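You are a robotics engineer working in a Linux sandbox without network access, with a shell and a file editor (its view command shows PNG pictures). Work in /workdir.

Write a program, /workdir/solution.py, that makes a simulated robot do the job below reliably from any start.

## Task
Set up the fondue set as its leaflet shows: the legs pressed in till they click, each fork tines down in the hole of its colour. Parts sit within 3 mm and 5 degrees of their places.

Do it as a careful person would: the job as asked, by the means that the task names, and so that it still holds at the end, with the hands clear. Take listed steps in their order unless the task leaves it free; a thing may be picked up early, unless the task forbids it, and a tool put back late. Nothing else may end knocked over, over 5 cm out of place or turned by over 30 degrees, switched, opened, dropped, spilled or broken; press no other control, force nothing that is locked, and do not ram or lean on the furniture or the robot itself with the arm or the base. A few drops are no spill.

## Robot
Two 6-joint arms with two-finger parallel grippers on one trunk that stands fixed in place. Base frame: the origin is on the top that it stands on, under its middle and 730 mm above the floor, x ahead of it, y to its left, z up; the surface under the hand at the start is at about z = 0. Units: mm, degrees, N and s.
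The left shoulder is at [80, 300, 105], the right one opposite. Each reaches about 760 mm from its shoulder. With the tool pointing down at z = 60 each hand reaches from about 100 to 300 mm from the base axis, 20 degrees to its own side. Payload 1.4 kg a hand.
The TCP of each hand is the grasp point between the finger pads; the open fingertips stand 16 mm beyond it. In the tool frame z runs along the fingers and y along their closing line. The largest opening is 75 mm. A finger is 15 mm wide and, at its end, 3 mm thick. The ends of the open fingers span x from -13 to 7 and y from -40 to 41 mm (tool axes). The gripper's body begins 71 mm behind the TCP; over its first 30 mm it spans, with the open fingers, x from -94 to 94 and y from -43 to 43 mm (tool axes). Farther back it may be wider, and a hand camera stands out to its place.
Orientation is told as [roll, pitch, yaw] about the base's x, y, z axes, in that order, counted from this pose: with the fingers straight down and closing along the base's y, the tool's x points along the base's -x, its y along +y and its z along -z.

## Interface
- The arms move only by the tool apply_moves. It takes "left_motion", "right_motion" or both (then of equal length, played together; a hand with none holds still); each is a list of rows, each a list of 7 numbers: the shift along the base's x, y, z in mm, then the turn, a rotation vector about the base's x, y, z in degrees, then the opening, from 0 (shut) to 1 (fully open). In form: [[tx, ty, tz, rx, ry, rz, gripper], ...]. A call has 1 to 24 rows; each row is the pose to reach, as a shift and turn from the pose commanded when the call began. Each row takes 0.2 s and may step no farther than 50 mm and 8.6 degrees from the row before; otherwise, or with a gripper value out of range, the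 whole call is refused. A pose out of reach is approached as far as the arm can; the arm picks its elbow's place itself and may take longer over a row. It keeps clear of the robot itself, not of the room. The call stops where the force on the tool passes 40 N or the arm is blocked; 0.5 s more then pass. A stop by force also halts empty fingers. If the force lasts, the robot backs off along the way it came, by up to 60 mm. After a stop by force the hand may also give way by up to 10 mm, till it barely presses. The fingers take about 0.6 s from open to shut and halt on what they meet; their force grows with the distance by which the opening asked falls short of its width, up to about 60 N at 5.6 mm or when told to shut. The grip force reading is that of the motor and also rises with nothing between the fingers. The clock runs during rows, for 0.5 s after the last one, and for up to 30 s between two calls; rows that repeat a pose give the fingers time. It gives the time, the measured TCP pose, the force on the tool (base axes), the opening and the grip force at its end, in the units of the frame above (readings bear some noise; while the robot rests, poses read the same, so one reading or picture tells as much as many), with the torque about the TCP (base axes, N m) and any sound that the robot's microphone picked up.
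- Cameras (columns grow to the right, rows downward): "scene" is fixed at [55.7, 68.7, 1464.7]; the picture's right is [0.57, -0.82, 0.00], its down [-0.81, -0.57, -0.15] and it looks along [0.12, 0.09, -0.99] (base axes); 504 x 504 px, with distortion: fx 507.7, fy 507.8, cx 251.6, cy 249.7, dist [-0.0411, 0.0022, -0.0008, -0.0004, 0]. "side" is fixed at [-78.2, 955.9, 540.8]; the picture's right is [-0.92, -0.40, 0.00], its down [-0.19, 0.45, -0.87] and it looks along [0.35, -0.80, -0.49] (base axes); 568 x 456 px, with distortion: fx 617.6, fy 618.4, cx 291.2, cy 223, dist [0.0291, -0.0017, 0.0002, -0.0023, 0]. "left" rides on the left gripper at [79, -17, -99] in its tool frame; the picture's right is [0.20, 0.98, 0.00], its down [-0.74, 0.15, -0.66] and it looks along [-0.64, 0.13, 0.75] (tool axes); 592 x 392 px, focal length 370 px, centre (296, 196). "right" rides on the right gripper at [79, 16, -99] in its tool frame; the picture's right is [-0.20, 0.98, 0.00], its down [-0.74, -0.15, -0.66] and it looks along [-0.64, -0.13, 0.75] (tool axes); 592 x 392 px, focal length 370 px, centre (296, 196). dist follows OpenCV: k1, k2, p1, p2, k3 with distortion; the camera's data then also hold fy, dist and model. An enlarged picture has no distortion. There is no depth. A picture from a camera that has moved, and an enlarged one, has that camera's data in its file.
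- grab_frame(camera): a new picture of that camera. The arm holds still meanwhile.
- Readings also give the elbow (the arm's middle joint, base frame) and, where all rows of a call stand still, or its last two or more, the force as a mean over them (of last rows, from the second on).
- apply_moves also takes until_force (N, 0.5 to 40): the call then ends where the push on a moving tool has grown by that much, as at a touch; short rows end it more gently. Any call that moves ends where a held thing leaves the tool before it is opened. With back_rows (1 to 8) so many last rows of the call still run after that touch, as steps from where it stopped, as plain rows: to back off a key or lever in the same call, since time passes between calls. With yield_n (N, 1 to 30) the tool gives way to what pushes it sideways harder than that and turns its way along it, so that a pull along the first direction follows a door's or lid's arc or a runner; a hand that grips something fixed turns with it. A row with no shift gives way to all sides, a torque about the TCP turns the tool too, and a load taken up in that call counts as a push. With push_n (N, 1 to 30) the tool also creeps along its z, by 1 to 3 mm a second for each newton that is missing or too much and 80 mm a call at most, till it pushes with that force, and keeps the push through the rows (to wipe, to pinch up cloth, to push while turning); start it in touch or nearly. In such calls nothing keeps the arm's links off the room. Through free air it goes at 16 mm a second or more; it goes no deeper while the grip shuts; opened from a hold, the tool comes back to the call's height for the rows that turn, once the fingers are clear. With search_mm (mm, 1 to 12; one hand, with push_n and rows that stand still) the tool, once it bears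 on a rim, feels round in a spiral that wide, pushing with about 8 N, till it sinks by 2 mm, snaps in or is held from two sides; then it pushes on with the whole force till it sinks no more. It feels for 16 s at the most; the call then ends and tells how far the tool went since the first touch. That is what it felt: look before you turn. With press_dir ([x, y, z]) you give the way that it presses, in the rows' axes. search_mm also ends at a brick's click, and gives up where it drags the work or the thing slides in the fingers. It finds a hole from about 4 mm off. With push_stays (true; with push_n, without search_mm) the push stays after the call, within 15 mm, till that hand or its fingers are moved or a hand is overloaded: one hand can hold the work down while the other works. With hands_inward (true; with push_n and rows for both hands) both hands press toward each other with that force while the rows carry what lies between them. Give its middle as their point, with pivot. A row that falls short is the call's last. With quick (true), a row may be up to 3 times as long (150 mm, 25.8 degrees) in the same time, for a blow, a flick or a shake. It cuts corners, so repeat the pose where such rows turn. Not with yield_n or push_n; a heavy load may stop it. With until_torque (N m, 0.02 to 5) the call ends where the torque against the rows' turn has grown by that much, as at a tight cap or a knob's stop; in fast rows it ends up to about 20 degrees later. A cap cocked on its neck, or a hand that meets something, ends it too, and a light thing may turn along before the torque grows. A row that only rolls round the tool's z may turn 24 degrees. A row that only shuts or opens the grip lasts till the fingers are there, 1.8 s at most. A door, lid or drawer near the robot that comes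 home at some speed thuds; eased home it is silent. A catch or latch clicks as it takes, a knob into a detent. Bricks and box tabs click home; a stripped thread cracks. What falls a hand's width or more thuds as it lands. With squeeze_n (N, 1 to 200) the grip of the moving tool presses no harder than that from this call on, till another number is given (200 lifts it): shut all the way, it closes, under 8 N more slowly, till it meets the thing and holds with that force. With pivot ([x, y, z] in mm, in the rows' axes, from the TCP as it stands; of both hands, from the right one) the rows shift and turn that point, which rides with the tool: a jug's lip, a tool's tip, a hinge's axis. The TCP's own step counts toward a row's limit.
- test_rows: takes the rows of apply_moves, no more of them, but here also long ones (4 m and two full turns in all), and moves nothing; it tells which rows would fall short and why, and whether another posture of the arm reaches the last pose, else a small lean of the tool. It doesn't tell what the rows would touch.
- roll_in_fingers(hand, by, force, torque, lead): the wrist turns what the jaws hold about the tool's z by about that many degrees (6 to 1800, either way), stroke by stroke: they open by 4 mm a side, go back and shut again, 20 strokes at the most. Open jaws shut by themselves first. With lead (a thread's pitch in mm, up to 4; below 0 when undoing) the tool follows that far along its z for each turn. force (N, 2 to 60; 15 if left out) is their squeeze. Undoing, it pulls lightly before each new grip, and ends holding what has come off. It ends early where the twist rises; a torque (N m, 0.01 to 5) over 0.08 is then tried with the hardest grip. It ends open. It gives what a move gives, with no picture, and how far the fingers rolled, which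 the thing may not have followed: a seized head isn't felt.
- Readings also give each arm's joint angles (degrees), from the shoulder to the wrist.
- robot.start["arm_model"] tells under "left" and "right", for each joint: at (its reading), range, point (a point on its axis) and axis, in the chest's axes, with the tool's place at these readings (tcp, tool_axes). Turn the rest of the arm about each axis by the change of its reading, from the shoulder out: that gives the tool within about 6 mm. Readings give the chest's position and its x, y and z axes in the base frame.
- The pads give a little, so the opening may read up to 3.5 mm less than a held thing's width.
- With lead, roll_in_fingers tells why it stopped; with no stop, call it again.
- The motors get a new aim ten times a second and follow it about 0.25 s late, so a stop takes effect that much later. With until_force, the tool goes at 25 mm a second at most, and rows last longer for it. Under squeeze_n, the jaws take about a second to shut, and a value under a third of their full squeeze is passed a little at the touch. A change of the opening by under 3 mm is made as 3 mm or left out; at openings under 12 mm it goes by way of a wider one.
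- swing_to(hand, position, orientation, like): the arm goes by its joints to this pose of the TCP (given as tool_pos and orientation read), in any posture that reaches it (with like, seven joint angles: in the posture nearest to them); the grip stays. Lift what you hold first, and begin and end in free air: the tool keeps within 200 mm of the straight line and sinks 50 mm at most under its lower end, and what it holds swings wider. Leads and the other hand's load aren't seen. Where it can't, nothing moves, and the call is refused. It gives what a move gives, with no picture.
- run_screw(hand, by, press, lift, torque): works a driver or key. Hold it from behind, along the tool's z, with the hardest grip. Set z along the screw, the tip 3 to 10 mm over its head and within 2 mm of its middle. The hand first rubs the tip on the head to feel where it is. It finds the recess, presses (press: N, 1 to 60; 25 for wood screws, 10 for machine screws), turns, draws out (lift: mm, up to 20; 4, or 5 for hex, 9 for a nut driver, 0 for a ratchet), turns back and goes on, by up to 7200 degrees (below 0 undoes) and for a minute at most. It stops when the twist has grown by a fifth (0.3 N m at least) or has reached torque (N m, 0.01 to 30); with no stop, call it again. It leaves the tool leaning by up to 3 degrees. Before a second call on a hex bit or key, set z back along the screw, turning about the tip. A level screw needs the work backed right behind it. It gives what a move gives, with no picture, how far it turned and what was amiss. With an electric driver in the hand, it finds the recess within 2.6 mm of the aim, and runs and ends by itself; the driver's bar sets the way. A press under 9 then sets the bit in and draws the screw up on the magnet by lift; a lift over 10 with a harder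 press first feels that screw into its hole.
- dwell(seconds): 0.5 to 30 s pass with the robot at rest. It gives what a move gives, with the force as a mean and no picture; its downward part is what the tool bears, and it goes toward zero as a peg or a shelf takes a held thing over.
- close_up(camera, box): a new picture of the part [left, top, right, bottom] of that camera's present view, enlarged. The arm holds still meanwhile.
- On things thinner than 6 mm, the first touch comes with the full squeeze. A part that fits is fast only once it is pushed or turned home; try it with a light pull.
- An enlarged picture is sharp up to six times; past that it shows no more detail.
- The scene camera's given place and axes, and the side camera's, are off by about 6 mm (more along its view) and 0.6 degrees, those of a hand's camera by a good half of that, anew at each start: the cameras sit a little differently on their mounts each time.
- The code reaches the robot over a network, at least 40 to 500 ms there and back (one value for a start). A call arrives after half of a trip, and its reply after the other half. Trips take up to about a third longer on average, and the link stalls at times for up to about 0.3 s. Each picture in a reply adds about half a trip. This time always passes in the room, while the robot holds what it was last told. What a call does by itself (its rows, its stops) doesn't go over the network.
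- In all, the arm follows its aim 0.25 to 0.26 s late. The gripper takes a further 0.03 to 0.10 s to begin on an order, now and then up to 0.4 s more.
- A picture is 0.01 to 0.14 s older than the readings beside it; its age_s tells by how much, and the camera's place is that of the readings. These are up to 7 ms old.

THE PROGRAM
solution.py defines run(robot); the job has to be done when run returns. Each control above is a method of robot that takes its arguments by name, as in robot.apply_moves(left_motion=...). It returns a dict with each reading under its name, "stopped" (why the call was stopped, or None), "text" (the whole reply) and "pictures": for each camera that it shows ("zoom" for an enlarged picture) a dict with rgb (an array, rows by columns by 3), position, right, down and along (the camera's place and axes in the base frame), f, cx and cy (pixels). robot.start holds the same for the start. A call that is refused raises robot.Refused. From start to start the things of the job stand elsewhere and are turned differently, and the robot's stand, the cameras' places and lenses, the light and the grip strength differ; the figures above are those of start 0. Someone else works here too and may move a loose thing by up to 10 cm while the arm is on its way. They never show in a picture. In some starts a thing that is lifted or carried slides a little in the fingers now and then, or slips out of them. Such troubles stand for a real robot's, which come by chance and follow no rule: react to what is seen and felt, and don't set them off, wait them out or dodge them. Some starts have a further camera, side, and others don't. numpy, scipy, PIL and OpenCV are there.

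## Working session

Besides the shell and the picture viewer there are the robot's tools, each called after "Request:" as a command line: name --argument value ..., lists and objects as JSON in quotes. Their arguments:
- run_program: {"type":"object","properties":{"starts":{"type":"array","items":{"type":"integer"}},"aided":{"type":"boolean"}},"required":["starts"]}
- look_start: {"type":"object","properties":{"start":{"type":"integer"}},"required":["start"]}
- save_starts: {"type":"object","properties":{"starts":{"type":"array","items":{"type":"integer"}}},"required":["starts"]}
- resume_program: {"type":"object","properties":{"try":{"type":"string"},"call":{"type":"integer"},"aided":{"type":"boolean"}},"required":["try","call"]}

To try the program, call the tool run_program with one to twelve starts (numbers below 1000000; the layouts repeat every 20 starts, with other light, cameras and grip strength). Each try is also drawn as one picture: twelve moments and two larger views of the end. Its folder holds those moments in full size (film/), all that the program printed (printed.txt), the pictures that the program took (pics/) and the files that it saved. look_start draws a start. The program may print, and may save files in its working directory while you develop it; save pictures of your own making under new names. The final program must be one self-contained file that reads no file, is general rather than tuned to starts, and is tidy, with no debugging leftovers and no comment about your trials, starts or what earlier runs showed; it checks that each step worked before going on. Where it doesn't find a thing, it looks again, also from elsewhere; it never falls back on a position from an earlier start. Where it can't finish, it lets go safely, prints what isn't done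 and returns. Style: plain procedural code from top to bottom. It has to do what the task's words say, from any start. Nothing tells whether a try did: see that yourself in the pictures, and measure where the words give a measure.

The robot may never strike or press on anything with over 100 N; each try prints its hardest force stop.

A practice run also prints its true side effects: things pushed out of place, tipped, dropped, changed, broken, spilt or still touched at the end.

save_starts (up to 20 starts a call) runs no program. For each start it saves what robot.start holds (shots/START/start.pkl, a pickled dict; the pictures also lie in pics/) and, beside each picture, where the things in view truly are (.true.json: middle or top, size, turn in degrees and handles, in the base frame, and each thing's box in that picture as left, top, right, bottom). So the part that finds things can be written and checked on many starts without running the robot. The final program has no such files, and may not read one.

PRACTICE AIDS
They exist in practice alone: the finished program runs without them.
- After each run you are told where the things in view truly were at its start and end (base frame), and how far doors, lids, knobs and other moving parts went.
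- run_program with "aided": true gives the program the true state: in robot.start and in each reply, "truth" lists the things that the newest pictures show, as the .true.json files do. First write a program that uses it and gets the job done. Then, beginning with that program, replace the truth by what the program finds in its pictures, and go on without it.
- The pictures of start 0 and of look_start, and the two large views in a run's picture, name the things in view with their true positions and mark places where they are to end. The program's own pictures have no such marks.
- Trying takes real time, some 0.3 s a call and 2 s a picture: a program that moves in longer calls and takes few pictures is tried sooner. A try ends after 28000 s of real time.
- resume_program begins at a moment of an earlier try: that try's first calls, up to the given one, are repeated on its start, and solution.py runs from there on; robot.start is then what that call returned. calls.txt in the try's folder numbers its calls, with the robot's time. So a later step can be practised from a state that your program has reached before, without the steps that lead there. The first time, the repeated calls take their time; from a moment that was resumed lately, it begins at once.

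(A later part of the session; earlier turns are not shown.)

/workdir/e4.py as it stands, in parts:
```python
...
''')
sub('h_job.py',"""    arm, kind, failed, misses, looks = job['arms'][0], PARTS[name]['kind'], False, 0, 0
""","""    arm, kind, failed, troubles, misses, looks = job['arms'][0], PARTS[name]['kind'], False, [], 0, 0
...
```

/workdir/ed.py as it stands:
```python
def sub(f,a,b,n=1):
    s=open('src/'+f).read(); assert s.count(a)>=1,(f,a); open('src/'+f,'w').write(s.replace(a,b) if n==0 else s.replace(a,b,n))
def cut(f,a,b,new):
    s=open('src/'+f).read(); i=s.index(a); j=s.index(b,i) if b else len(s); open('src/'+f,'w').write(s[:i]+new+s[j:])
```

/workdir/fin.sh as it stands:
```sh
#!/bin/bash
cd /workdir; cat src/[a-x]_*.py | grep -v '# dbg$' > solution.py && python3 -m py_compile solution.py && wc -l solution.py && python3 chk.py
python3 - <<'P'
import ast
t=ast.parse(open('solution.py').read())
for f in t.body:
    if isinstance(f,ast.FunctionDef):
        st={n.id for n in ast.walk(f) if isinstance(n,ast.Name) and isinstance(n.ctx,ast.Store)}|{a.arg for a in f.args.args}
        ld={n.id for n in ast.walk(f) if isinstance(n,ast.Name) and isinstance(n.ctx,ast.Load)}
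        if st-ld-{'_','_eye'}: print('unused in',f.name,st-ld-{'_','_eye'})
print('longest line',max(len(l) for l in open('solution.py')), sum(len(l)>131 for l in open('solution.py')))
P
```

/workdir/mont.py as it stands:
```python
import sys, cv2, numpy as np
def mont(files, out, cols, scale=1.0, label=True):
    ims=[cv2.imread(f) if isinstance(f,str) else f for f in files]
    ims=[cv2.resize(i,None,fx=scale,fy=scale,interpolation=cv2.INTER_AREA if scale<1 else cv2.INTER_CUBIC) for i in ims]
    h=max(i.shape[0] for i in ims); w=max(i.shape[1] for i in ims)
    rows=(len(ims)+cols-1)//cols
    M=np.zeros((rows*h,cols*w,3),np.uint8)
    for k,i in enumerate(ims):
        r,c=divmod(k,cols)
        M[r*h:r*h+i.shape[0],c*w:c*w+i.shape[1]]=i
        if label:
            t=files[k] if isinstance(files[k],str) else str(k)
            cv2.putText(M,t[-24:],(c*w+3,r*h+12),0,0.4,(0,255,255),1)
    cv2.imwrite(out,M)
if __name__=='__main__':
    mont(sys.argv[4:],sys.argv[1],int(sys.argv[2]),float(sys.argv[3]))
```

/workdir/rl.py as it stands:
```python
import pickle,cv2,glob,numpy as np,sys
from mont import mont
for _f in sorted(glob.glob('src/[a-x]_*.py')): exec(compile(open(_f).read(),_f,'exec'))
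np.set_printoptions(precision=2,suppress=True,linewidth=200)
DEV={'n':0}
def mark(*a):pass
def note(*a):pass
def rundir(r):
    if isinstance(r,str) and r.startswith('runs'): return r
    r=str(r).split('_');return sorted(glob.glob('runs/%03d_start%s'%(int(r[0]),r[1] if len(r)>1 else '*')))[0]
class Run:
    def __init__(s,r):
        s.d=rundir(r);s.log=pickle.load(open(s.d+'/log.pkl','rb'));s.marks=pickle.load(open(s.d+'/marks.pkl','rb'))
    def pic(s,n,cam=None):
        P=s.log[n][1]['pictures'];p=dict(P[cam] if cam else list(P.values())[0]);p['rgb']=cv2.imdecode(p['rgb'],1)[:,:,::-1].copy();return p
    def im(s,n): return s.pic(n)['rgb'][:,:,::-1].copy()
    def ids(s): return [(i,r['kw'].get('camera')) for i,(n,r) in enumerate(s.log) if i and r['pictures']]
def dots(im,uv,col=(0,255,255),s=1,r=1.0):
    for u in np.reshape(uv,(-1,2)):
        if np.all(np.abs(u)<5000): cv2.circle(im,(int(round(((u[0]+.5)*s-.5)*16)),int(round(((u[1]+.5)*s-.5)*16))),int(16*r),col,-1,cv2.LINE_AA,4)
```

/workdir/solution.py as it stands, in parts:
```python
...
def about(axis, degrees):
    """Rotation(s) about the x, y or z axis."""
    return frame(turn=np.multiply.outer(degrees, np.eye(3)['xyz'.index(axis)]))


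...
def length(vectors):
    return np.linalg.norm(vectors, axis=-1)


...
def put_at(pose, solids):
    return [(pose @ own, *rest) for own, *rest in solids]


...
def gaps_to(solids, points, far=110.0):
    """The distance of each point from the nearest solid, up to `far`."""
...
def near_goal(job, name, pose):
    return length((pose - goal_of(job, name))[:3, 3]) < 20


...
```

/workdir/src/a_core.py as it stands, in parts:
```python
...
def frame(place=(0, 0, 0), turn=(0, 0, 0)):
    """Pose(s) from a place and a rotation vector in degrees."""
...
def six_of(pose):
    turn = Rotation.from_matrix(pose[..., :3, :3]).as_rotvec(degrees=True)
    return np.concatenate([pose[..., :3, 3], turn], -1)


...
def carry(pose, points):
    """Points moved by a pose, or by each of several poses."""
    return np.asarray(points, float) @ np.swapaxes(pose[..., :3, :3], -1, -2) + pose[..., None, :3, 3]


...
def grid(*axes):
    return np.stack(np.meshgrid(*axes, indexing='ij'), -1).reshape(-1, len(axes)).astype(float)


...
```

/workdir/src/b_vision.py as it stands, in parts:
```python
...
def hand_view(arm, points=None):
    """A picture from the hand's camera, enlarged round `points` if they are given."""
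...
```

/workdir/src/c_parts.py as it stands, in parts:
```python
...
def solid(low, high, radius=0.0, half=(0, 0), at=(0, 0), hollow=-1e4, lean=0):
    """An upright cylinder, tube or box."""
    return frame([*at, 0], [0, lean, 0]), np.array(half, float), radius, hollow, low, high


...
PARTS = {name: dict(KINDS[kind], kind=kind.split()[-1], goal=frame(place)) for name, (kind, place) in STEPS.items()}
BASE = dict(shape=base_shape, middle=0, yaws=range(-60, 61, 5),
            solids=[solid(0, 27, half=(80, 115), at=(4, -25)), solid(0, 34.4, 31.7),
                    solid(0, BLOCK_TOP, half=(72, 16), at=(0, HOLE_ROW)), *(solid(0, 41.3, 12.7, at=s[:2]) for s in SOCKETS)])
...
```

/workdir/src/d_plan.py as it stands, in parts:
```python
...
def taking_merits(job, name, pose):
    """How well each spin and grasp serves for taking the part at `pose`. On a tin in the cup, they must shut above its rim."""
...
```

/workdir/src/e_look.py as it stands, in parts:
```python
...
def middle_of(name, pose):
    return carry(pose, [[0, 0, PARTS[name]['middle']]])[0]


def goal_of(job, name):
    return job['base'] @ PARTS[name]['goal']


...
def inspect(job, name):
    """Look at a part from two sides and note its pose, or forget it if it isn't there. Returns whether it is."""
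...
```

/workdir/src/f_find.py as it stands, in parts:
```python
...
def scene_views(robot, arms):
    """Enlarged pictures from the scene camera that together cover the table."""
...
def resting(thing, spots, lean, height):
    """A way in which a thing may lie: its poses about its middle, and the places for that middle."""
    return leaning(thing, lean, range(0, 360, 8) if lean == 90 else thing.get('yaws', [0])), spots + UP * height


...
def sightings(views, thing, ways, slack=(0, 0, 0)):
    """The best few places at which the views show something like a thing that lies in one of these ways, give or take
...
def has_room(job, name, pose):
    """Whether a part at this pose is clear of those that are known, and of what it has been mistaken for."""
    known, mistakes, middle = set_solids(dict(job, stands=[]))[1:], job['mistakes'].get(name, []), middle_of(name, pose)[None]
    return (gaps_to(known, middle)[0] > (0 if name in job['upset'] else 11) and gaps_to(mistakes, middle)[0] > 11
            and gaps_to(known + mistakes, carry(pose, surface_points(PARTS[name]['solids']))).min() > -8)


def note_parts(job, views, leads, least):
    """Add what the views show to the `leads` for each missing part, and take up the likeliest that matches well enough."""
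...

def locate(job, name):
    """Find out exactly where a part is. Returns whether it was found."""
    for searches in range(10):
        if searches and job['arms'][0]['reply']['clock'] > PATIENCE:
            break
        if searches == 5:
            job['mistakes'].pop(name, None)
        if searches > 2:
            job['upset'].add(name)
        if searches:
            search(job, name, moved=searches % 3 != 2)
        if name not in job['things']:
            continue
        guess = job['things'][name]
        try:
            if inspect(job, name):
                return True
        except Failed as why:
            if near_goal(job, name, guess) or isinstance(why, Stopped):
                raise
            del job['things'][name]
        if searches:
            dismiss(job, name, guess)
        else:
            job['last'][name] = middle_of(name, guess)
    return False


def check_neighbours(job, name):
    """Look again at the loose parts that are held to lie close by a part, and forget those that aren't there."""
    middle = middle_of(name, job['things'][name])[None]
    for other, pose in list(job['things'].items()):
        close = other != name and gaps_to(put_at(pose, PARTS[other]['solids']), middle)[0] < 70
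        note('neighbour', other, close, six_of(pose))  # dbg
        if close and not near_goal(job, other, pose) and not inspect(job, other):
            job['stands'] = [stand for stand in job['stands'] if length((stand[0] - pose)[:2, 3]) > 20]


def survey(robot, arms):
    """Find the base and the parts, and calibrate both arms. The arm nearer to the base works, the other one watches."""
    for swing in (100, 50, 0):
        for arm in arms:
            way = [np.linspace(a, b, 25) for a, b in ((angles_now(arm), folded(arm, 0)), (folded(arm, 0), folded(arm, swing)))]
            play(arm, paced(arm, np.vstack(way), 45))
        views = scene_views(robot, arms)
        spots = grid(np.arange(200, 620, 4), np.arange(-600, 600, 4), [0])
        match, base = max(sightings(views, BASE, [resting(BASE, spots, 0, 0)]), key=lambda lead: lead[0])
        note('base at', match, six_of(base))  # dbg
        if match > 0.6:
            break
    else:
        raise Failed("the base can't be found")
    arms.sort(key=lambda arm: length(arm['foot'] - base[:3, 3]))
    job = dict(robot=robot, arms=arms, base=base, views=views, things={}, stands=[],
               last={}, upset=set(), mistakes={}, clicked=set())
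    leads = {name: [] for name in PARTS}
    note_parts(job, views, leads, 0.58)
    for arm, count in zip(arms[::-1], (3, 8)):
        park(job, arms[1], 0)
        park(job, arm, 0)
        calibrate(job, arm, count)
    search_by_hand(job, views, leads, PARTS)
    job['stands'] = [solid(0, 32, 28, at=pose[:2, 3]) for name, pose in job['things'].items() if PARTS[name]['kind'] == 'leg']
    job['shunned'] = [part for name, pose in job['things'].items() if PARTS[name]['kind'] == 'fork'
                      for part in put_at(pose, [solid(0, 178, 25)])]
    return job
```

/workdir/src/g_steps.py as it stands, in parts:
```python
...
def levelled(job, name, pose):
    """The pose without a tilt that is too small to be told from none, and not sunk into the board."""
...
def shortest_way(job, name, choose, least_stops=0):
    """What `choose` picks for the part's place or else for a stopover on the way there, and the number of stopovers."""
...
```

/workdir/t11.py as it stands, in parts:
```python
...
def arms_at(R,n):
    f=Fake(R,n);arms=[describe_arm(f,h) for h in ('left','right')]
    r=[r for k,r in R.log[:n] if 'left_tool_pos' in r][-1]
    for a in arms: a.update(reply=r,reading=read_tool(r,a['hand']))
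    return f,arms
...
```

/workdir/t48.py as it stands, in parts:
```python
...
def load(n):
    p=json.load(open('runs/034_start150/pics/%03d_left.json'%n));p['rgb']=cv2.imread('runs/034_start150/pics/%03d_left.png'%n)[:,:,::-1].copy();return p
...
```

```bash
cd /workdir && cat > t60.py <<'P'
from rl import *
import rl,json,time
from t11 import arms_at
R=Run('42_184');D='runs/041_start184/pics/'
def pic(n,cam):
    p=json.load(open(D+'%03d_%s.json'%(n,cam)));p['rgb']=cv2.imread(D+'%03d_%s.png'%(n,cam))[:,:,::-1].copy();return p
f,arms=arms_at(R,3)
zs=iter([n for n in range(5,21) if glob.glob(D+'%03d_zoom.png'%n)])
f.close_up=lambda **k:{'pictures':{'zoom':pic(next(zs),'zoom')}}
views=scene_views(f,arms)
m,base=max(sightings(views,BASE,[resting(BASE,grid(np.arange(200,620,4),np.arange(-600,600,4),[0]),0,0)]),key=lambda l:l[0])
print('base',m,six_of(base))
job=dict(robot=f,arms=arms,base=base,views=views,things={},stands=[],last={},upset=set(),mistakes={},clicked=set(),shunned=[])
rl.note=lambda *a:print(*a) if a[0] in('leads','part') else 0
leads={n:[] for n in PARTS};note_parts(job,views,leads,0.58)
for a in arms: a['fit']=[d for i,k,d in R.marks if k=='arm' and d['hand']==a['hand']][-1]['fit']
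arm=arms[0];assert arm['hand']=='left'
def view(n,width=75):
    f.dwell=lambda **k:0;f.grab_frame=lambda camera:{'pictures':{camera:pic(n,camera)}};arm['robot']=f
    arm['reply']=dict(arm['reply'],left_width=width);return hand_view(arm)
for n,least in((77,.56),(81,.542)):
    v=view(n);ray=v['pose'][:3,:3]@[0,-.22,1];t=v['pose'][:3,3]+ray*(20-v['pose'][2,3])/ray[2]
    print('--',n,t);note_parts(job,[dict(v,target=t,reach=260)],leads,least)
for k,p in job['things'].items():print(k,middle_of(k,p))
job['stands']=[solid(0,32,28,at=p[:2,3]) for k,p in job['things'].items() if 'leg' in k]
for k in('cup','tin'):job['things'][k]=goal_of(job,k)
vs=[view(201,60),view(205,60)]
rl.views_of_loose=lambda *a:vs
job['things']['lid']=frame([231,402,10]);print('lid found',inspect(job,'lid'));job['things']['lid']=levelled(job,'lid',job['things']['lid'])
print('best grasp',taking_merits(job,'lid',job['things']['lid']).max())
if taking_merits(job,'lid',job['things']['lid']).max()<=0:
    check_neighbours(job,'lid');print('after check',list(job['things']),len(job['stands']),taking_merits(job,'lid',job['things']['lid']).max())
print('way',shortest_way(job,'lid',choose_grasp)[1])
P
timeout 280 python3 t60.py 2>&1 | cut -c1-150
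```

```text
base 0.9712857957198671 [378.03 326.24   0.     0.     0.     0.57]
leads cup 0.58 0.65[212. 196.  28.]0 0.45[243. 311.  28.]0 0.34[ 86. 123.  18.]0
leads tin 0.58 0.75[ 90. 128.  20.]0 0.26[196.  65.  30.]0 0.26[196.  97.  30.]0
leads lid 0.58 0.97[241. 314.  25.]0 0.24[213. 194.  25.]0 0.21[239. 333.  25.]0
leads leg 1 0.58 0.51[217. 136.  62.]0 0.50[519.  94.  52.]0 0.45[516. 243.  52.]0
leads leg 2 0.58 0.51[217. 136.  62.]0 0.50[519.  94.  52.]0 0.45[516. 243.  52.]0
leads leg 3 0.58 0.51[217. 136.  62.]0 0.50[519.  94.  52.]0 0.45[516. 243.  52.]0
leads ring 0.58 0.78[425.  56.  22.]0 0.42[413.  56.  22.]0 0.41[431.  65.  22.]0
leads pot 0.58 0.89[302. 543.  70.]0 0.31[300. 546.  70.]0 0.14[304. 534.  70.]0
leads red fork 0.58 0.70[211.  40.  27.]89 0.54[220.  40.  27.]89 0.53[202.  40.  27.]89
leads yellow fork 0.58 0.42[211. 125.  27.]89 0.38[319.  19.  27.]89 0.37[485. 158.  17.]89
leads green fork 0.58 0.62[211.  -2.  27.]89 0.46[221.  -2.  27.]89 0.44[194.  -2.  27.]89
leads blue fork 0.58 0.70[211.  82.  27.]89 0.54[201.  82.  27.]89 0.52[220.  82.  27.]89
-- 77 [128.86 546.61  20.  ]
leads leg 1 0.56 0.82[185. 488.  62.]0 0.78[184. 539.  62.]0 0.76[218. 418.  62.]0
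leads leg 2 0.56 0.78[184. 539.  62.]0 0.75[184. 588.  62.]0 0.71[216. 415.  62.]0
leads leg 3 0.56 0.75[184. 588.  62.]0 0.71[216. 415.  62.]0 0.68[182. 598.  62.]0
leads yellow fork 0.56 0.42[211. 125.  27.]89 0.38[319.  19.  27.]89 0.37[485. 158.  17.]89
-- 81 [219.52 458.57  20.  ]
leads yellow fork 0.542 0.46[194. 616.  27.]89 0.42[211. 125.  27.]89 0.38[319.  19.  27.]89
cup [211.67 196.35  28.  ]
tin [ 90.1  128.03  20.  ]
lid [241.25 313.97  25.  ]
ring [425.18  55.99  22.  ]
pot [302.22 542.97  70.  ]
red fork [211.07  39.83  27.  ]
green fork [211.18  -1.81  27.  ]
blue fork [210.75  82.18  27.  ]
leg 1 [185.25 488.41  62.  ]
leg 2 [184.35 538.56  62.  ]
leg 3 [184.17 588.24  62.  ]
part lid 2 0.8762590388086422 [ -3.58  -0.04  -0.27  -0.43   0.04 -13.66] [227.4  401.85   9.73]
lid found True
best grasp 0.996462713557047
way 0
```

```bash
cd /workdir && cat >> t60.py <<'P'
print('=== with the near-tie taken for a leg')
keep=dict(job['things'])
for other,pose in (('leg 3',frame([216,415,12])),('leg 3',frame([218,418,12]))):
    job['things']=dict(keep);job['things'][other]=pose
    job['stands']=[solid(0,32,28,at=p[:2,3]) for k,p in job['things'].items() if 'leg' in k]
    lid=job['things'].pop('lid');print('room for lid',has_room(job,'lid',lid));job['things']['lid']=lid
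    print('inspect',inspect(job,'lid'),'best grasp',taking_merits(job,'lid',job['things']['lid']).max())
    try: print(shortest_way(job,'lid',choose_grasp)[1])
    except Failed as e: print('Failed:',e)
    check_neighbours(job,'lid');print('after check: leg 3 kept',other in job['things'],'stands',len(job['stands']),'best grasp',taking_merits(job,'lid',job['things']['lid']).max())
print('=== yellow fork leads');
for m,p in sorted(leads['yellow fork'],key=lambda l:-l[0])[:4]: print(round(m,2),p[:3,3],carry(p,[[0,0,178]])[0])
P
timeout 280 python3 t60.py 2>&1 | sed -n '/=== with/,$p' | cut -c1-150
```

```text
=== with the near-tie taken for a leg
room for lid False
part lid 2 0.895948263432887 [-0.06  0.1  -0.29  0.17  0.28 -0.18] [227.29 402.1    9.71]
inspect True best grasp -1.0
Failed: there is no way to bring the lid to its place
part leg 3 2 0.08413172269352877 [ 9.09 10.21  9.6  -1.08 -2.72 -0.  ] [227.46 424.26  21.67]
part leg 3 2 0.18123865525392405 [ -0.96 -15.58 -15.51  -1.31  21.77  -0.  ] [196.5  398.3    0.07]
after check: leg 3 kept False stands 2 best grasp 0.9958958369960625
room for lid False
part lid 2 0.9167973798473101 [-0.04  0.08 -0.26  0.16  0.28 -0.15] [227.31 402.08   9.74]
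inspect True best grasp -1.0
Failed: there is no way to bring the lid to its place
part leg 3 2 0.08161044261535148 [ 7.47  6.69  9.81 -0.81 -2.52  0.  ] [227.66 423.98  21.87]
part leg 3 2 0.14988794426364976 [ -1.53 -10.96 -10.49 -13.5   20.28  -0.  ] [199.3  395.61   5.96]
after check: leg 3 kept False stands 2 best grasp 0.9959661244252923
=== yellow fork leads
0.46 [205.93 476.51  27.  ] [190.76 653.86  27.  ]
0.42 [351.31 126.31  27.  ] [173.32 124.35  27.  ]
0.38 [328.06 158.78  27.  ] [316.09 -18.82  27.  ]
0.37 [491.67 297.61  17.  ] [483.71 119.79  17.  ]
```

```bash
cd /workdir && python3 - <<'P'
from ed import *
s=open('src/f_find.py').read()
a=s.index('def check_neighbours');b=s.index('def survey(')
s=s[:a]+s[b:]
s=s.replace('''def locate(job, name):''','''def check_neighbours(job, name, point, reach):
    """Look again at the other loose parts that are held to lie near a point, and forget those that aren't there."""
    for other, pose in list(job['things'].items()):
        close = other != name and gaps_to(put_at(pose, PARTS[other]['solids']), point[None], reach + 1)[0] < reach
        if close and not near_goal(job, other, pose) and not inspect(job, other):
            job['stands'] = [stand for stand in job['stands'] if length((stand[0] - pose)[:2, 3]) > 20]


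def locate(job, name):''')
s=s.replace('''        if searches == 5:
''','''        if searches == 2 and name in job['last']:  # it may have been taken for another part
            check_neighbours(job, name, job['last'][name], 130)
        if searches == 5:
''')
open('src/f_find.py','w').write(s)
sub('h_job.py','check_neighbours(job, name)',"check_neighbours(job, name, middle_of(name, job['things'][name]), 70)")
t=open('t60.py').read()
t=t[:t.index("print('best grasp'")]+'''
print('=== test')
rl.note=lambda *a:0
keep=dict(job['things']);v=view(198,60)
def fake_search(job,name,moved):
    print(' search');note_parts(job,[dict(v,target=np.array([240,380,20]),reach=260)],{n:[] for n in PARTS},0.56)
rl.search=fake_search
real=inspect
def insp(job,name):
    if name!='lid' and length(job['things'][name][:2,3]-[227,402])>40: print(' (inspect real',name,')');return True
    r=real(job,name);print(' inspect',name,r);return r
rl.inspect=insp
job['things']['yellow fork']=frame([351,126,27])@about('y',-90)
job['things']['leg 3']=frame([216,415,12]);job['stands']=[solid(0,32,28,at=p[:2,3]) for k,p in job['things'].items() if 'leg' in k]
job['things']['lid']=frame([241,314,10])
print('located',locate(job,'lid'),job['things']['lid'][:3,3],{k:p[:2,3] for k,p in job['things'].items() if 'leg' in k},'way',shortest_way(job,'lid',choose_grasp)[1])
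job['things']['leg 3']=frame([216,415,12]);check_neighbours(job,'lid',middle_of('lid',job['things']['lid']),70);print('leg 3' in job['things'])
'''
open('t61.py','w').write(t)
P
timeout 200 python3 t61.py 2>&1 | sed -n '/=== test/,$p' | cut -c1-220; ./fin.sh && cp solution.py final_v5.py && diff final_v4.py final_v5.py
```

```text
=== test
 inspect lid False
 search
 inspect leg 3 False
 search
 inspect lid True
located True [227.39 401.85   9.73] {'leg 1': array([185.25, 488.41]), 'leg 2': array([184.35, 538.56])} way 0
 inspect leg 3 False
False
1757 solution.py
unused: ['run']
longest line 131 0
1338a1339,1346
> def check_neighbours(job, name, point, reach):
>     """Look again at the other loose parts that are held to lie near a point, and forget those that aren't there."""
>     for other, pose in list(job['things'].items()):
>         close = other != name and gaps_to(put_at(pose, PARTS[other]['solids']), point[None], reach + 1)[0] < reach
>         if close and not near_goal(job, other, pose) and not inspect(job, other):
>             job['stands'] = [stand for stand in job['stands'] if length((stand[0] - pose)[:2, 3]) > 20]
> 
> 
1343a1352,1353
>         if searches == 2 and name in job['last']:  # it may have been taken for another part
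>             check_neighbours(job, name, job['last'][name], 130)
1367,1375d1376
< def check_neighbours(job, name):
<     """Look again at the loose parts that are held to lie close by a part, and forget those that aren't there."""
<     middle = middle_of(name, job['things'][name])[None]
<     for other, pose in list(job['things'].items()):
<         close = other != name and gaps_to(put_at(pose, PARTS[other]['solids']), middle)[0] < 70
<         if close and not near_goal(job, other, pose) and not inspect(job, other):
<             job['stands'] = [stand for stand in job['stands'] if length((stand[0] - pose)[:2, 3]) > 20]
< 
< 
1712c1713
<                     check_neighbours(job, name)
---
>                     check_neighbours(job, name, middle_of(name, job['things'][name]), 70)
```

Request:
run_program --starts '[204,179,182,186]' --aided false

```text
start 204: the program ran to its end; ended at 1464 s after 748 calls; force stops 0; side effects: none; picture: runs/044_start204/film.png
truly, at the start (base frame, mm): burner cup middle [213.0, 187.0, 24.0], turned 11.0 degrees; fuel tin middle [92.0, 120.0, 15.0], turned -127.0 degrees; burner lid middle [244.0, 304.0, 25.0], turned 79.0 degrees; pot ring middle [425.0, 45.0, 16.0], turned -90.0 degrees; fondue pot middle [306.0, 531.0, 41.0], turned 58.0 degrees; fondue fork middle [261.0, 31.0, 27.0], turned -90.0 degrees; fondue fork middle [261.0, 115.0, 27.0], turned -90.0 degrees; fondue fork middle [261.0, -11.0, 27.0], turned -90.0 degrees; fondue fork middle [261.0, 73.0, 27.0], turned -90.0 degrees; stand leg middle [185.0, 580.0, 60.0], turned -90.0 degrees; stand leg middle [185.0, 530.0, 60.0], turned -90.0 degrees; stand leg middle [185.0, 480.0, 60.0], turned -90.0 degrees; fondue base middle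 [384.0, 290.0, 45.0], turned -90.0 degrees; grey work board middle [320.0, 290.0, 16.0], turned -90.0 degrees; teal t-shirt middle [338.0, -161.0, 32.0], its own corners (two of the hem, then the upper outer ends) [[259.0, -165.0, 1.0], [331.0, -157.0, 1.0], [387.0, -259.0, 1.0], [283.0, -84.0, 1.0]], the middle of its top edge [422.0, -183.0, 5.0], 20% lying open; fondue set leaflet middle [595.0, 290.0, 133.0], turned -90.0 degrees
truly, at the end (base frame, mm): burner cup middle [379.0, 314.0, 42.0], turned 43.0 degrees; fuel tin middle [381.0, 314.0, 47.0], turned -53.0 degrees; burner lid middle [380.0, 314.0, 64.0], turned 75.0 degrees; pot ring middle [381.0, 316.0, 116.0], turned -53.0 degrees; fondue pot middle [381.0, 316.0, 146.0], turned 90.0 degrees; fondue fork middle [437.0, 198.0, 121.0], turned 88.0 degrees; fondue fork middle [401.0, 199.0, 121.0], turned 90.0 degrees; fondue fork middle [364.0, 198.0, 121.0], turned 88.0 degrees; fondue fork middle [328.0, 198.0, 121.0], turned 94.0 degrees; stand leg middle [438.0, 315.0, 76.0], turned -149.0 degrees; stand leg middle [351.0, 365.0, 76.0], turned -122.0 degrees; stand leg middle [351.0, 265.0, 76.0], turned -148.0 degrees; grey work board middle [320.0, 290.0, 16.0], turned -90.0 degrees; fondue base middle [384.0, 290.0, 45.0], turned -90.0 degrees; teal t-shirt middle [338.0, -161.0, 32.0], its own corners (two of the hem, then the upper outer ends) [[259.0, -165.0, 1.0], [331.0, -157.0, 1.0], [387.0, -259.0, 1.0], [283.0, -84.0, 1.0]], the middle of its top edge [422.0, -183.0, 5.0], 20% lying open; fondue set leaflet middle [595.0, 290.0, 133.0], turned -90.0 degrees
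The fondue set is set up.

start 179: the program ran to its end; ended at 1512 s after 873 calls; force stops 0; side effects: none; picture: runs/044_start179/film.png
truly, at the start (base frame, mm): burner cup middle [270.0, 285.0, 24.0], turned -90.0 degrees; fuel tin middle [266.0, 178.0, 25.0], turned 85.0 degrees; burner lid middle [179.0, 97.0, 20.0], turned 16.0 degrees; pot ring middle [495.0, -98.0, 16.0], turned -87.0 degrees; fondue pot middle [381.0, 431.0, 41.0], turned 77.0 degrees; fondue fork middle [311.0, -69.0, 27.0], turned -90.0 degrees; fondue fork middle [311.0, 15.0, 27.0], turned -90.0 degrees; fondue fork middle [311.0, -111.0, 27.0], turned -90.0 degrees; fondue fork middle [311.0, -27.0, 27.0], turned -90.0 degrees; stand leg middle [235.0, 480.0, 60.0], turned -90.0 degrees; stand leg middle [235.0, 430.0, 60.0], turned -90.0 degrees; stand leg middle [235.0, 380.0, 60.0], turned -90.0 degrees; teal t-shirt middle [388.0, -261.0, 32.0], its own corners (two of the hem, then the upper outer ends) [[309.0, -265.0, 1.0], [381.0, -257.0, 1.0], [437.0, -359.0, 1.0], [333.0, -184.0, 1.0]], the middle of its top edge [472.0, -283.0, 5.0], 20% lying open; grey work board middle [370.0, 190.0, 16.0], turned -90.0 degrees; fondue base middle [434.0, 190.0, 45.0], turned -90.0 degrees; fondue set leaflet middle [645.0, 190.0, 133.0], turned -90.0 degrees
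truly, at the end (base frame, mm): burner cup middle [431.0, 214.0, 42.0], turned -93.0 degrees; fuel tin middle [431.0, 214.0, 47.0], turned 105.0 degrees; burner lid middle [431.0, 215.0, 64.0], turned 70.0 degrees; pot ring middle [431.0, 215.0, 116.0], turned -64.0 degrees; fondue pot middle [431.0, 216.0, 146.0], turned 91.0 degrees; fondue fork middle [487.0, 98.0, 121.0], turned 89.0 degrees; fondue fork middle [451.0, 98.0, 121.0], turned 87.0 degrees; fondue fork middle [415.0, 97.0, 121.0], turned 89.0 degrees; fondue fork middle [378.0, 99.0, 121.0], turned 90.0 degrees; stand leg middle [401.0, 165.0, 76.0], turned -163.0 degrees; stand leg middle [488.0, 215.0, 76.0], turned -143.0 degrees; stand leg middle [401.0, 265.0, 76.0], turned -118.0 degrees; teal t-shirt middle [388.0, -261.0, 32.0], its own corners (two of the hem, then the upper outer ends) [[309.0, -265.0, 1.0], [381.0, -257.0, 1.0], [437.0, -359.0, 1.0], [333.0, -184.0, 1.0]], the middle of its top edge [472.0, -283.0, 5.0], 20% lying open; grey work board middle [370.0, 190.0, 16.0], turned -90.0 degrees; fondue base middle [434.0, 190.0, 45.0], turned -90.0 degrees; fondue set leaflet middle [645.0, 190.0, 133.0], turned -90.0 degrees
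blue fork: the arm was stopped on its way
The fondue set is set up.

start 182: the program ran to its end; ended at 1418 s after 809 calls; force stops 0; side effects: none; picture: runs/044_start182/film.png
truly, at the start (base frame, mm): burner cup middle [249.0, 325.0, 24.0], turned 17.0 degrees; fuel tin middle [115.0, 147.0, 15.0], turned -111.0 degrees; burner lid middle [240.0, 149.0, 25.0], turned -105.0 degrees; pot ring middle [425.0, -5.0, 16.0], turned -90.0 degrees; fondue pot middle [327.0, 472.0, 41.0], turned 20.0 degrees; fondue fork middle [261.0, -19.0, 27.0], turned -90.0 degrees; fondue fork middle [261.0, 65.0, 27.0], turned -90.0 degrees; fondue fork middle [261.0, -61.0, 27.0], turned -90.0 degrees; fondue fork middle [261.0, 23.0, 27.0], turned -90.0 degrees; stand leg middle [185.0, 530.0, 60.0], turned -90.0 degrees; stand leg middle [185.0, 480.0, 60.0], turned -90.0 degrees; stand leg middle [185.0, 430.0, 60.0], turned -90.0 degrees; fondue base middle [384.0, 240.0, 45.0], turned -90.0 degrees; teal t-shirt middle [338.0, -211.0, 32.0], its own corners (two of the hem, then the upper outer ends) [[259.0, -215.0, 1.0], [331.0, -207.0, 1.0], [387.0, -309.0, 1.0], [283.0, -134.0, 1.0]], the middle of its top edge [422.0, -233.0, 5.0], 20% lying open; grey work board middle [320.0, 240.0, 16.0], turned -90.0 degrees; fondue set leaflet middle [595.0, 240.0, 133.0], turned -90.0 degrees
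truly, at the end (base frame, mm): burner cup middle [380.0, 265.0, 42.0], turned 5.0 degrees; fuel tin middle [381.0, 265.0, 47.0], turned -49.0 degrees; burner lid middle [380.0, 265.0, 64.0], turned -65.0 degrees; pot ring middle [380.0, 264.0, 116.0], turned -50.0 degrees; fondue pot middle [379.0, 265.0, 146.0], turned -90.0 degrees; fondue fork middle [437.0, 149.0, 121.0], turned 89.0 degrees; fondue fork middle [400.0, 149.0, 121.0], turned 91.0 degrees; fondue fork middle [365.0, 148.0, 121.0], turned 94.0 degrees; fondue fork middle [328.0, 148.0, 121.0], turned 93.0 degrees; stand leg middle [351.0, 315.0, 76.0], turned -152.0 degrees; stand leg middle [351.0, 215.0, 76.0], turned -168.0 degrees; stand leg middle [438.0, 265.0, 76.0], turned -142.0 degrees; teal t-shirt middle [338.0, -211.0, 32.0], its own corners (two of the hem, then the upper outer ends) [[259.0, -215.0, 1.0], [331.0, -207.0, 1.0], [387.0, -309.0, 1.0], [283.0, -134.0, 1.0]], the middle of its top edge [422.0, -233.0, 5.0], 20% lying open; grey work board middle [320.0, 240.0, 16.0], turned -90.0 degrees; fondue base middle [384.0, 240.0, 45.0], turned -90.0 degrees; fondue set leaflet middle [595.0, 240.0, 133.0], turned -90.0 degrees
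tin: the tin slipped out of the fingers
The fondue set is set up.

start 186: the program ran to its end; ended at 1616 s after 821 calls; force stops 0; side effects: none; picture: runs/044_start186/film.png
truly, at the start (base frame, mm): burner cup middle [285.0, 364.0, 24.0], turned 33.0 degrees; fuel tin middle [177.0, 161.0, 15.0], turned 54.0 degrees; burner lid middle [278.0, 265.0, 25.0], turned 146.0 degrees; pot ring middle [475.0, -5.0, 16.0], turned -90.0 degrees; fondue pot middle [415.0, 465.0, 41.0], turned 0.0 degrees; fondue fork middle [311.0, -19.0, 27.0], turned -90.0 degrees; fondue fork middle [311.0, 65.0, 27.0], turned -90.0 degrees; fondue fork middle [311.0, -61.0, 27.0], turned -90.0 degrees; fondue fork middle [311.0, 23.0, 27.0], turned -90.0 degrees; stand leg middle [235.0, 530.0, 60.0], turned -90.0 degrees; stand leg middle [235.0, 480.0, 60.0], turned -90.0 degrees; stand leg middle [235.0, 430.0, 60.0], turned -90.0 degrees; fondue base middle [434.0, 240.0, 45.0], turned -90.0 degrees; teal t-shirt middle [388.0, -211.0, 32.0], its own corners (two of the hem, then the upper outer ends) [[309.0, -215.0, 1.0], [381.0, -207.0, 1.0], [437.0, -309.0, 1.0], [333.0, -134.0, 1.0]], the middle of its top edge [472.0, -233.0, 5.0], 20% lying open; grey work board middle [370.0, 240.0, 16.0], turned -90.0 degrees; fondue set leaflet middle [645.0, 240.0, 133.0], turned -90.0 degrees
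truly, at the end (base frame, mm): burner cup middle [430.0, 264.0, 42.0], turned 5.0 degrees; fuel tin middle [431.0, 264.0, 47.0], turned 95.0 degrees; burner lid middle [431.0, 265.0, 64.0], turned 135.0 degrees; pot ring middle [430.0, 265.0, 116.0], turned -59.0 degrees; fondue pot middle [430.0, 266.0, 146.0], turned -90.0 degrees; fondue fork middle [487.0, 149.0, 121.0], turned 91.0 degrees; fondue fork middle [450.0, 149.0, 121.0], turned 91.0 degrees; fondue fork middle [415.0, 149.0, 121.0], turned 87.0 degrees; fondue fork middle [378.0, 148.0, 121.0], turned 87.0 degrees; stand leg middle [488.0, 265.0, 76.0], turned -154.0 degrees; stand leg middle [401.0, 315.0, 76.0], turned -133.0 degrees; stand leg middle [401.0, 215.0, 76.0], turned -133.0 degrees; grey work board middle [370.0, 240.0, 16.0], turned -90.0 degrees; teal t-shirt middle [388.0, -211.0, 32.0], its own corners (two of the hem, then the upper outer ends) [[309.0, -215.0, 1.0], [381.0, -207.0, 1.0], [437.0, -309.0, 1.0], [333.0, -134.0, 1.0]], the middle of its top edge [472.0, -233.0, 5.0], 20% lying open; fondue base middle [434.0, 240.0, 45.0], turned -90.0 degrees; fondue set leaflet middle [645.0, 240.0, 133.0], turned -90.0 degrees
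The fondue set is set up.
```

```bash
cd /workdir && cmp solution.py runs/044_start204/solution.py && echo same && grep -nE "open\(|pickle|truth|dbg|DEV" solution.py; grep -n "^import\|^from" solution.py; python3 - <<'P'
import cv2,numpy as np,glob,os
rows=[]
for r in ('044_start204','044_start179','044_start182','044_start186'):
    a=cv2.imread(f'runs/{r}/film.png')[600:,120:520]
    z=sorted(glob.glob(f'runs/{r}/pics/*.png'),key=lambda f:int(os.path.basename(f).split('_')[0]))[-1]
    b=cv2.imread(z);b=cv2.resize(b,(int(b.shape[1]*400/b.shape[0]),400))[:,:400];b=np.pad(b,((0,0),(0,400-b.shape[1]),(0,0)))
    rows.append(np.vstack([a,b]))
cv2.imwrite('v/a.png',np.hstack(rows))
P
```

```text
same
8:from functools import partial
9:from itertools import product
11:import cv2
12:import numpy as np
13:from scipy.ndimage import map_coordinates
14:from scipy.optimize import least_squares
15:from scipy.spatial.transform import Rotation
```

View /workdir/v/a.png

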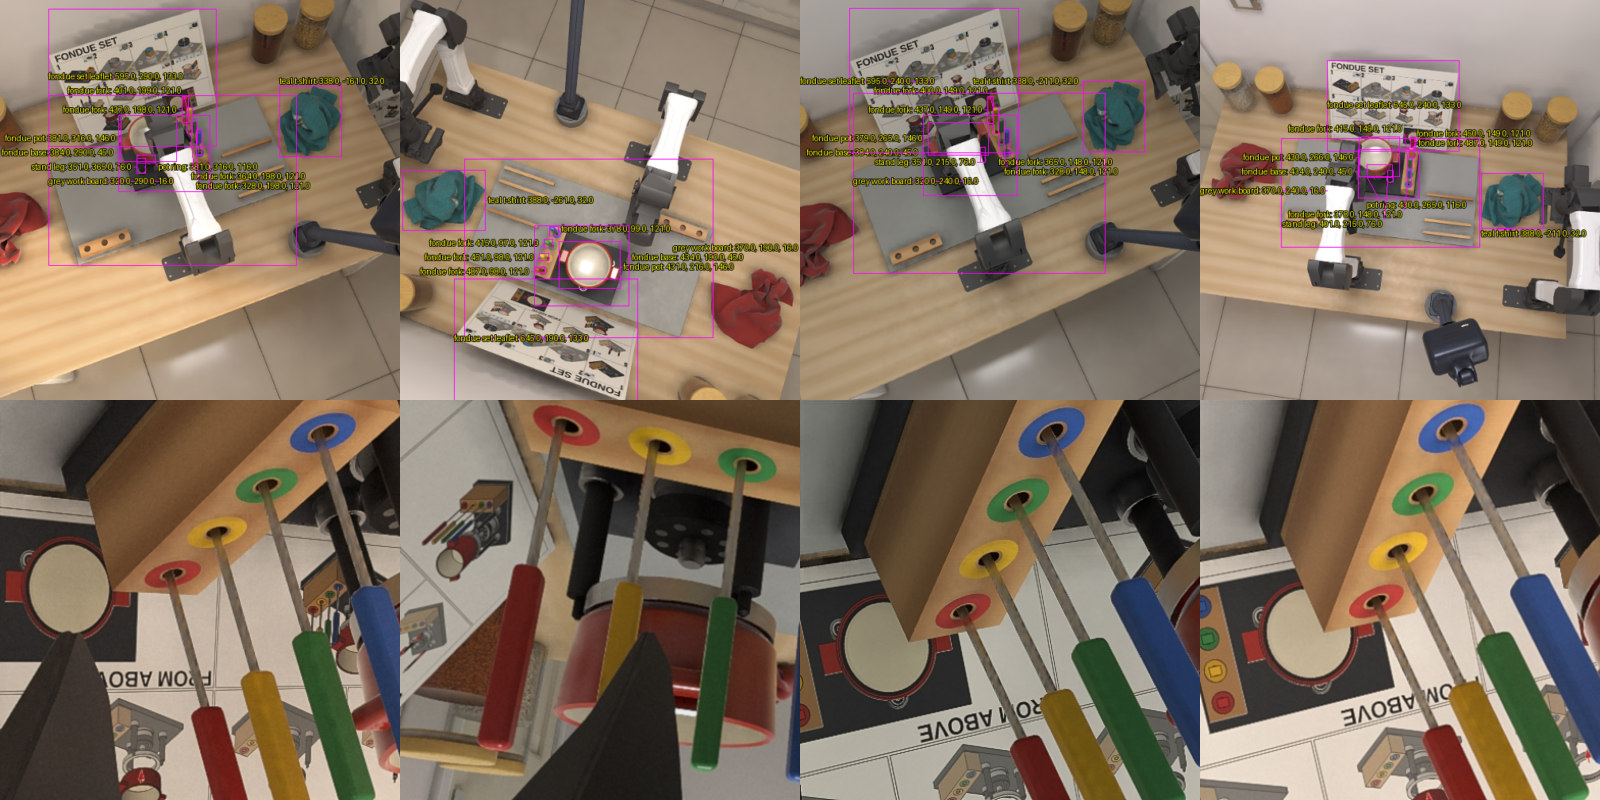

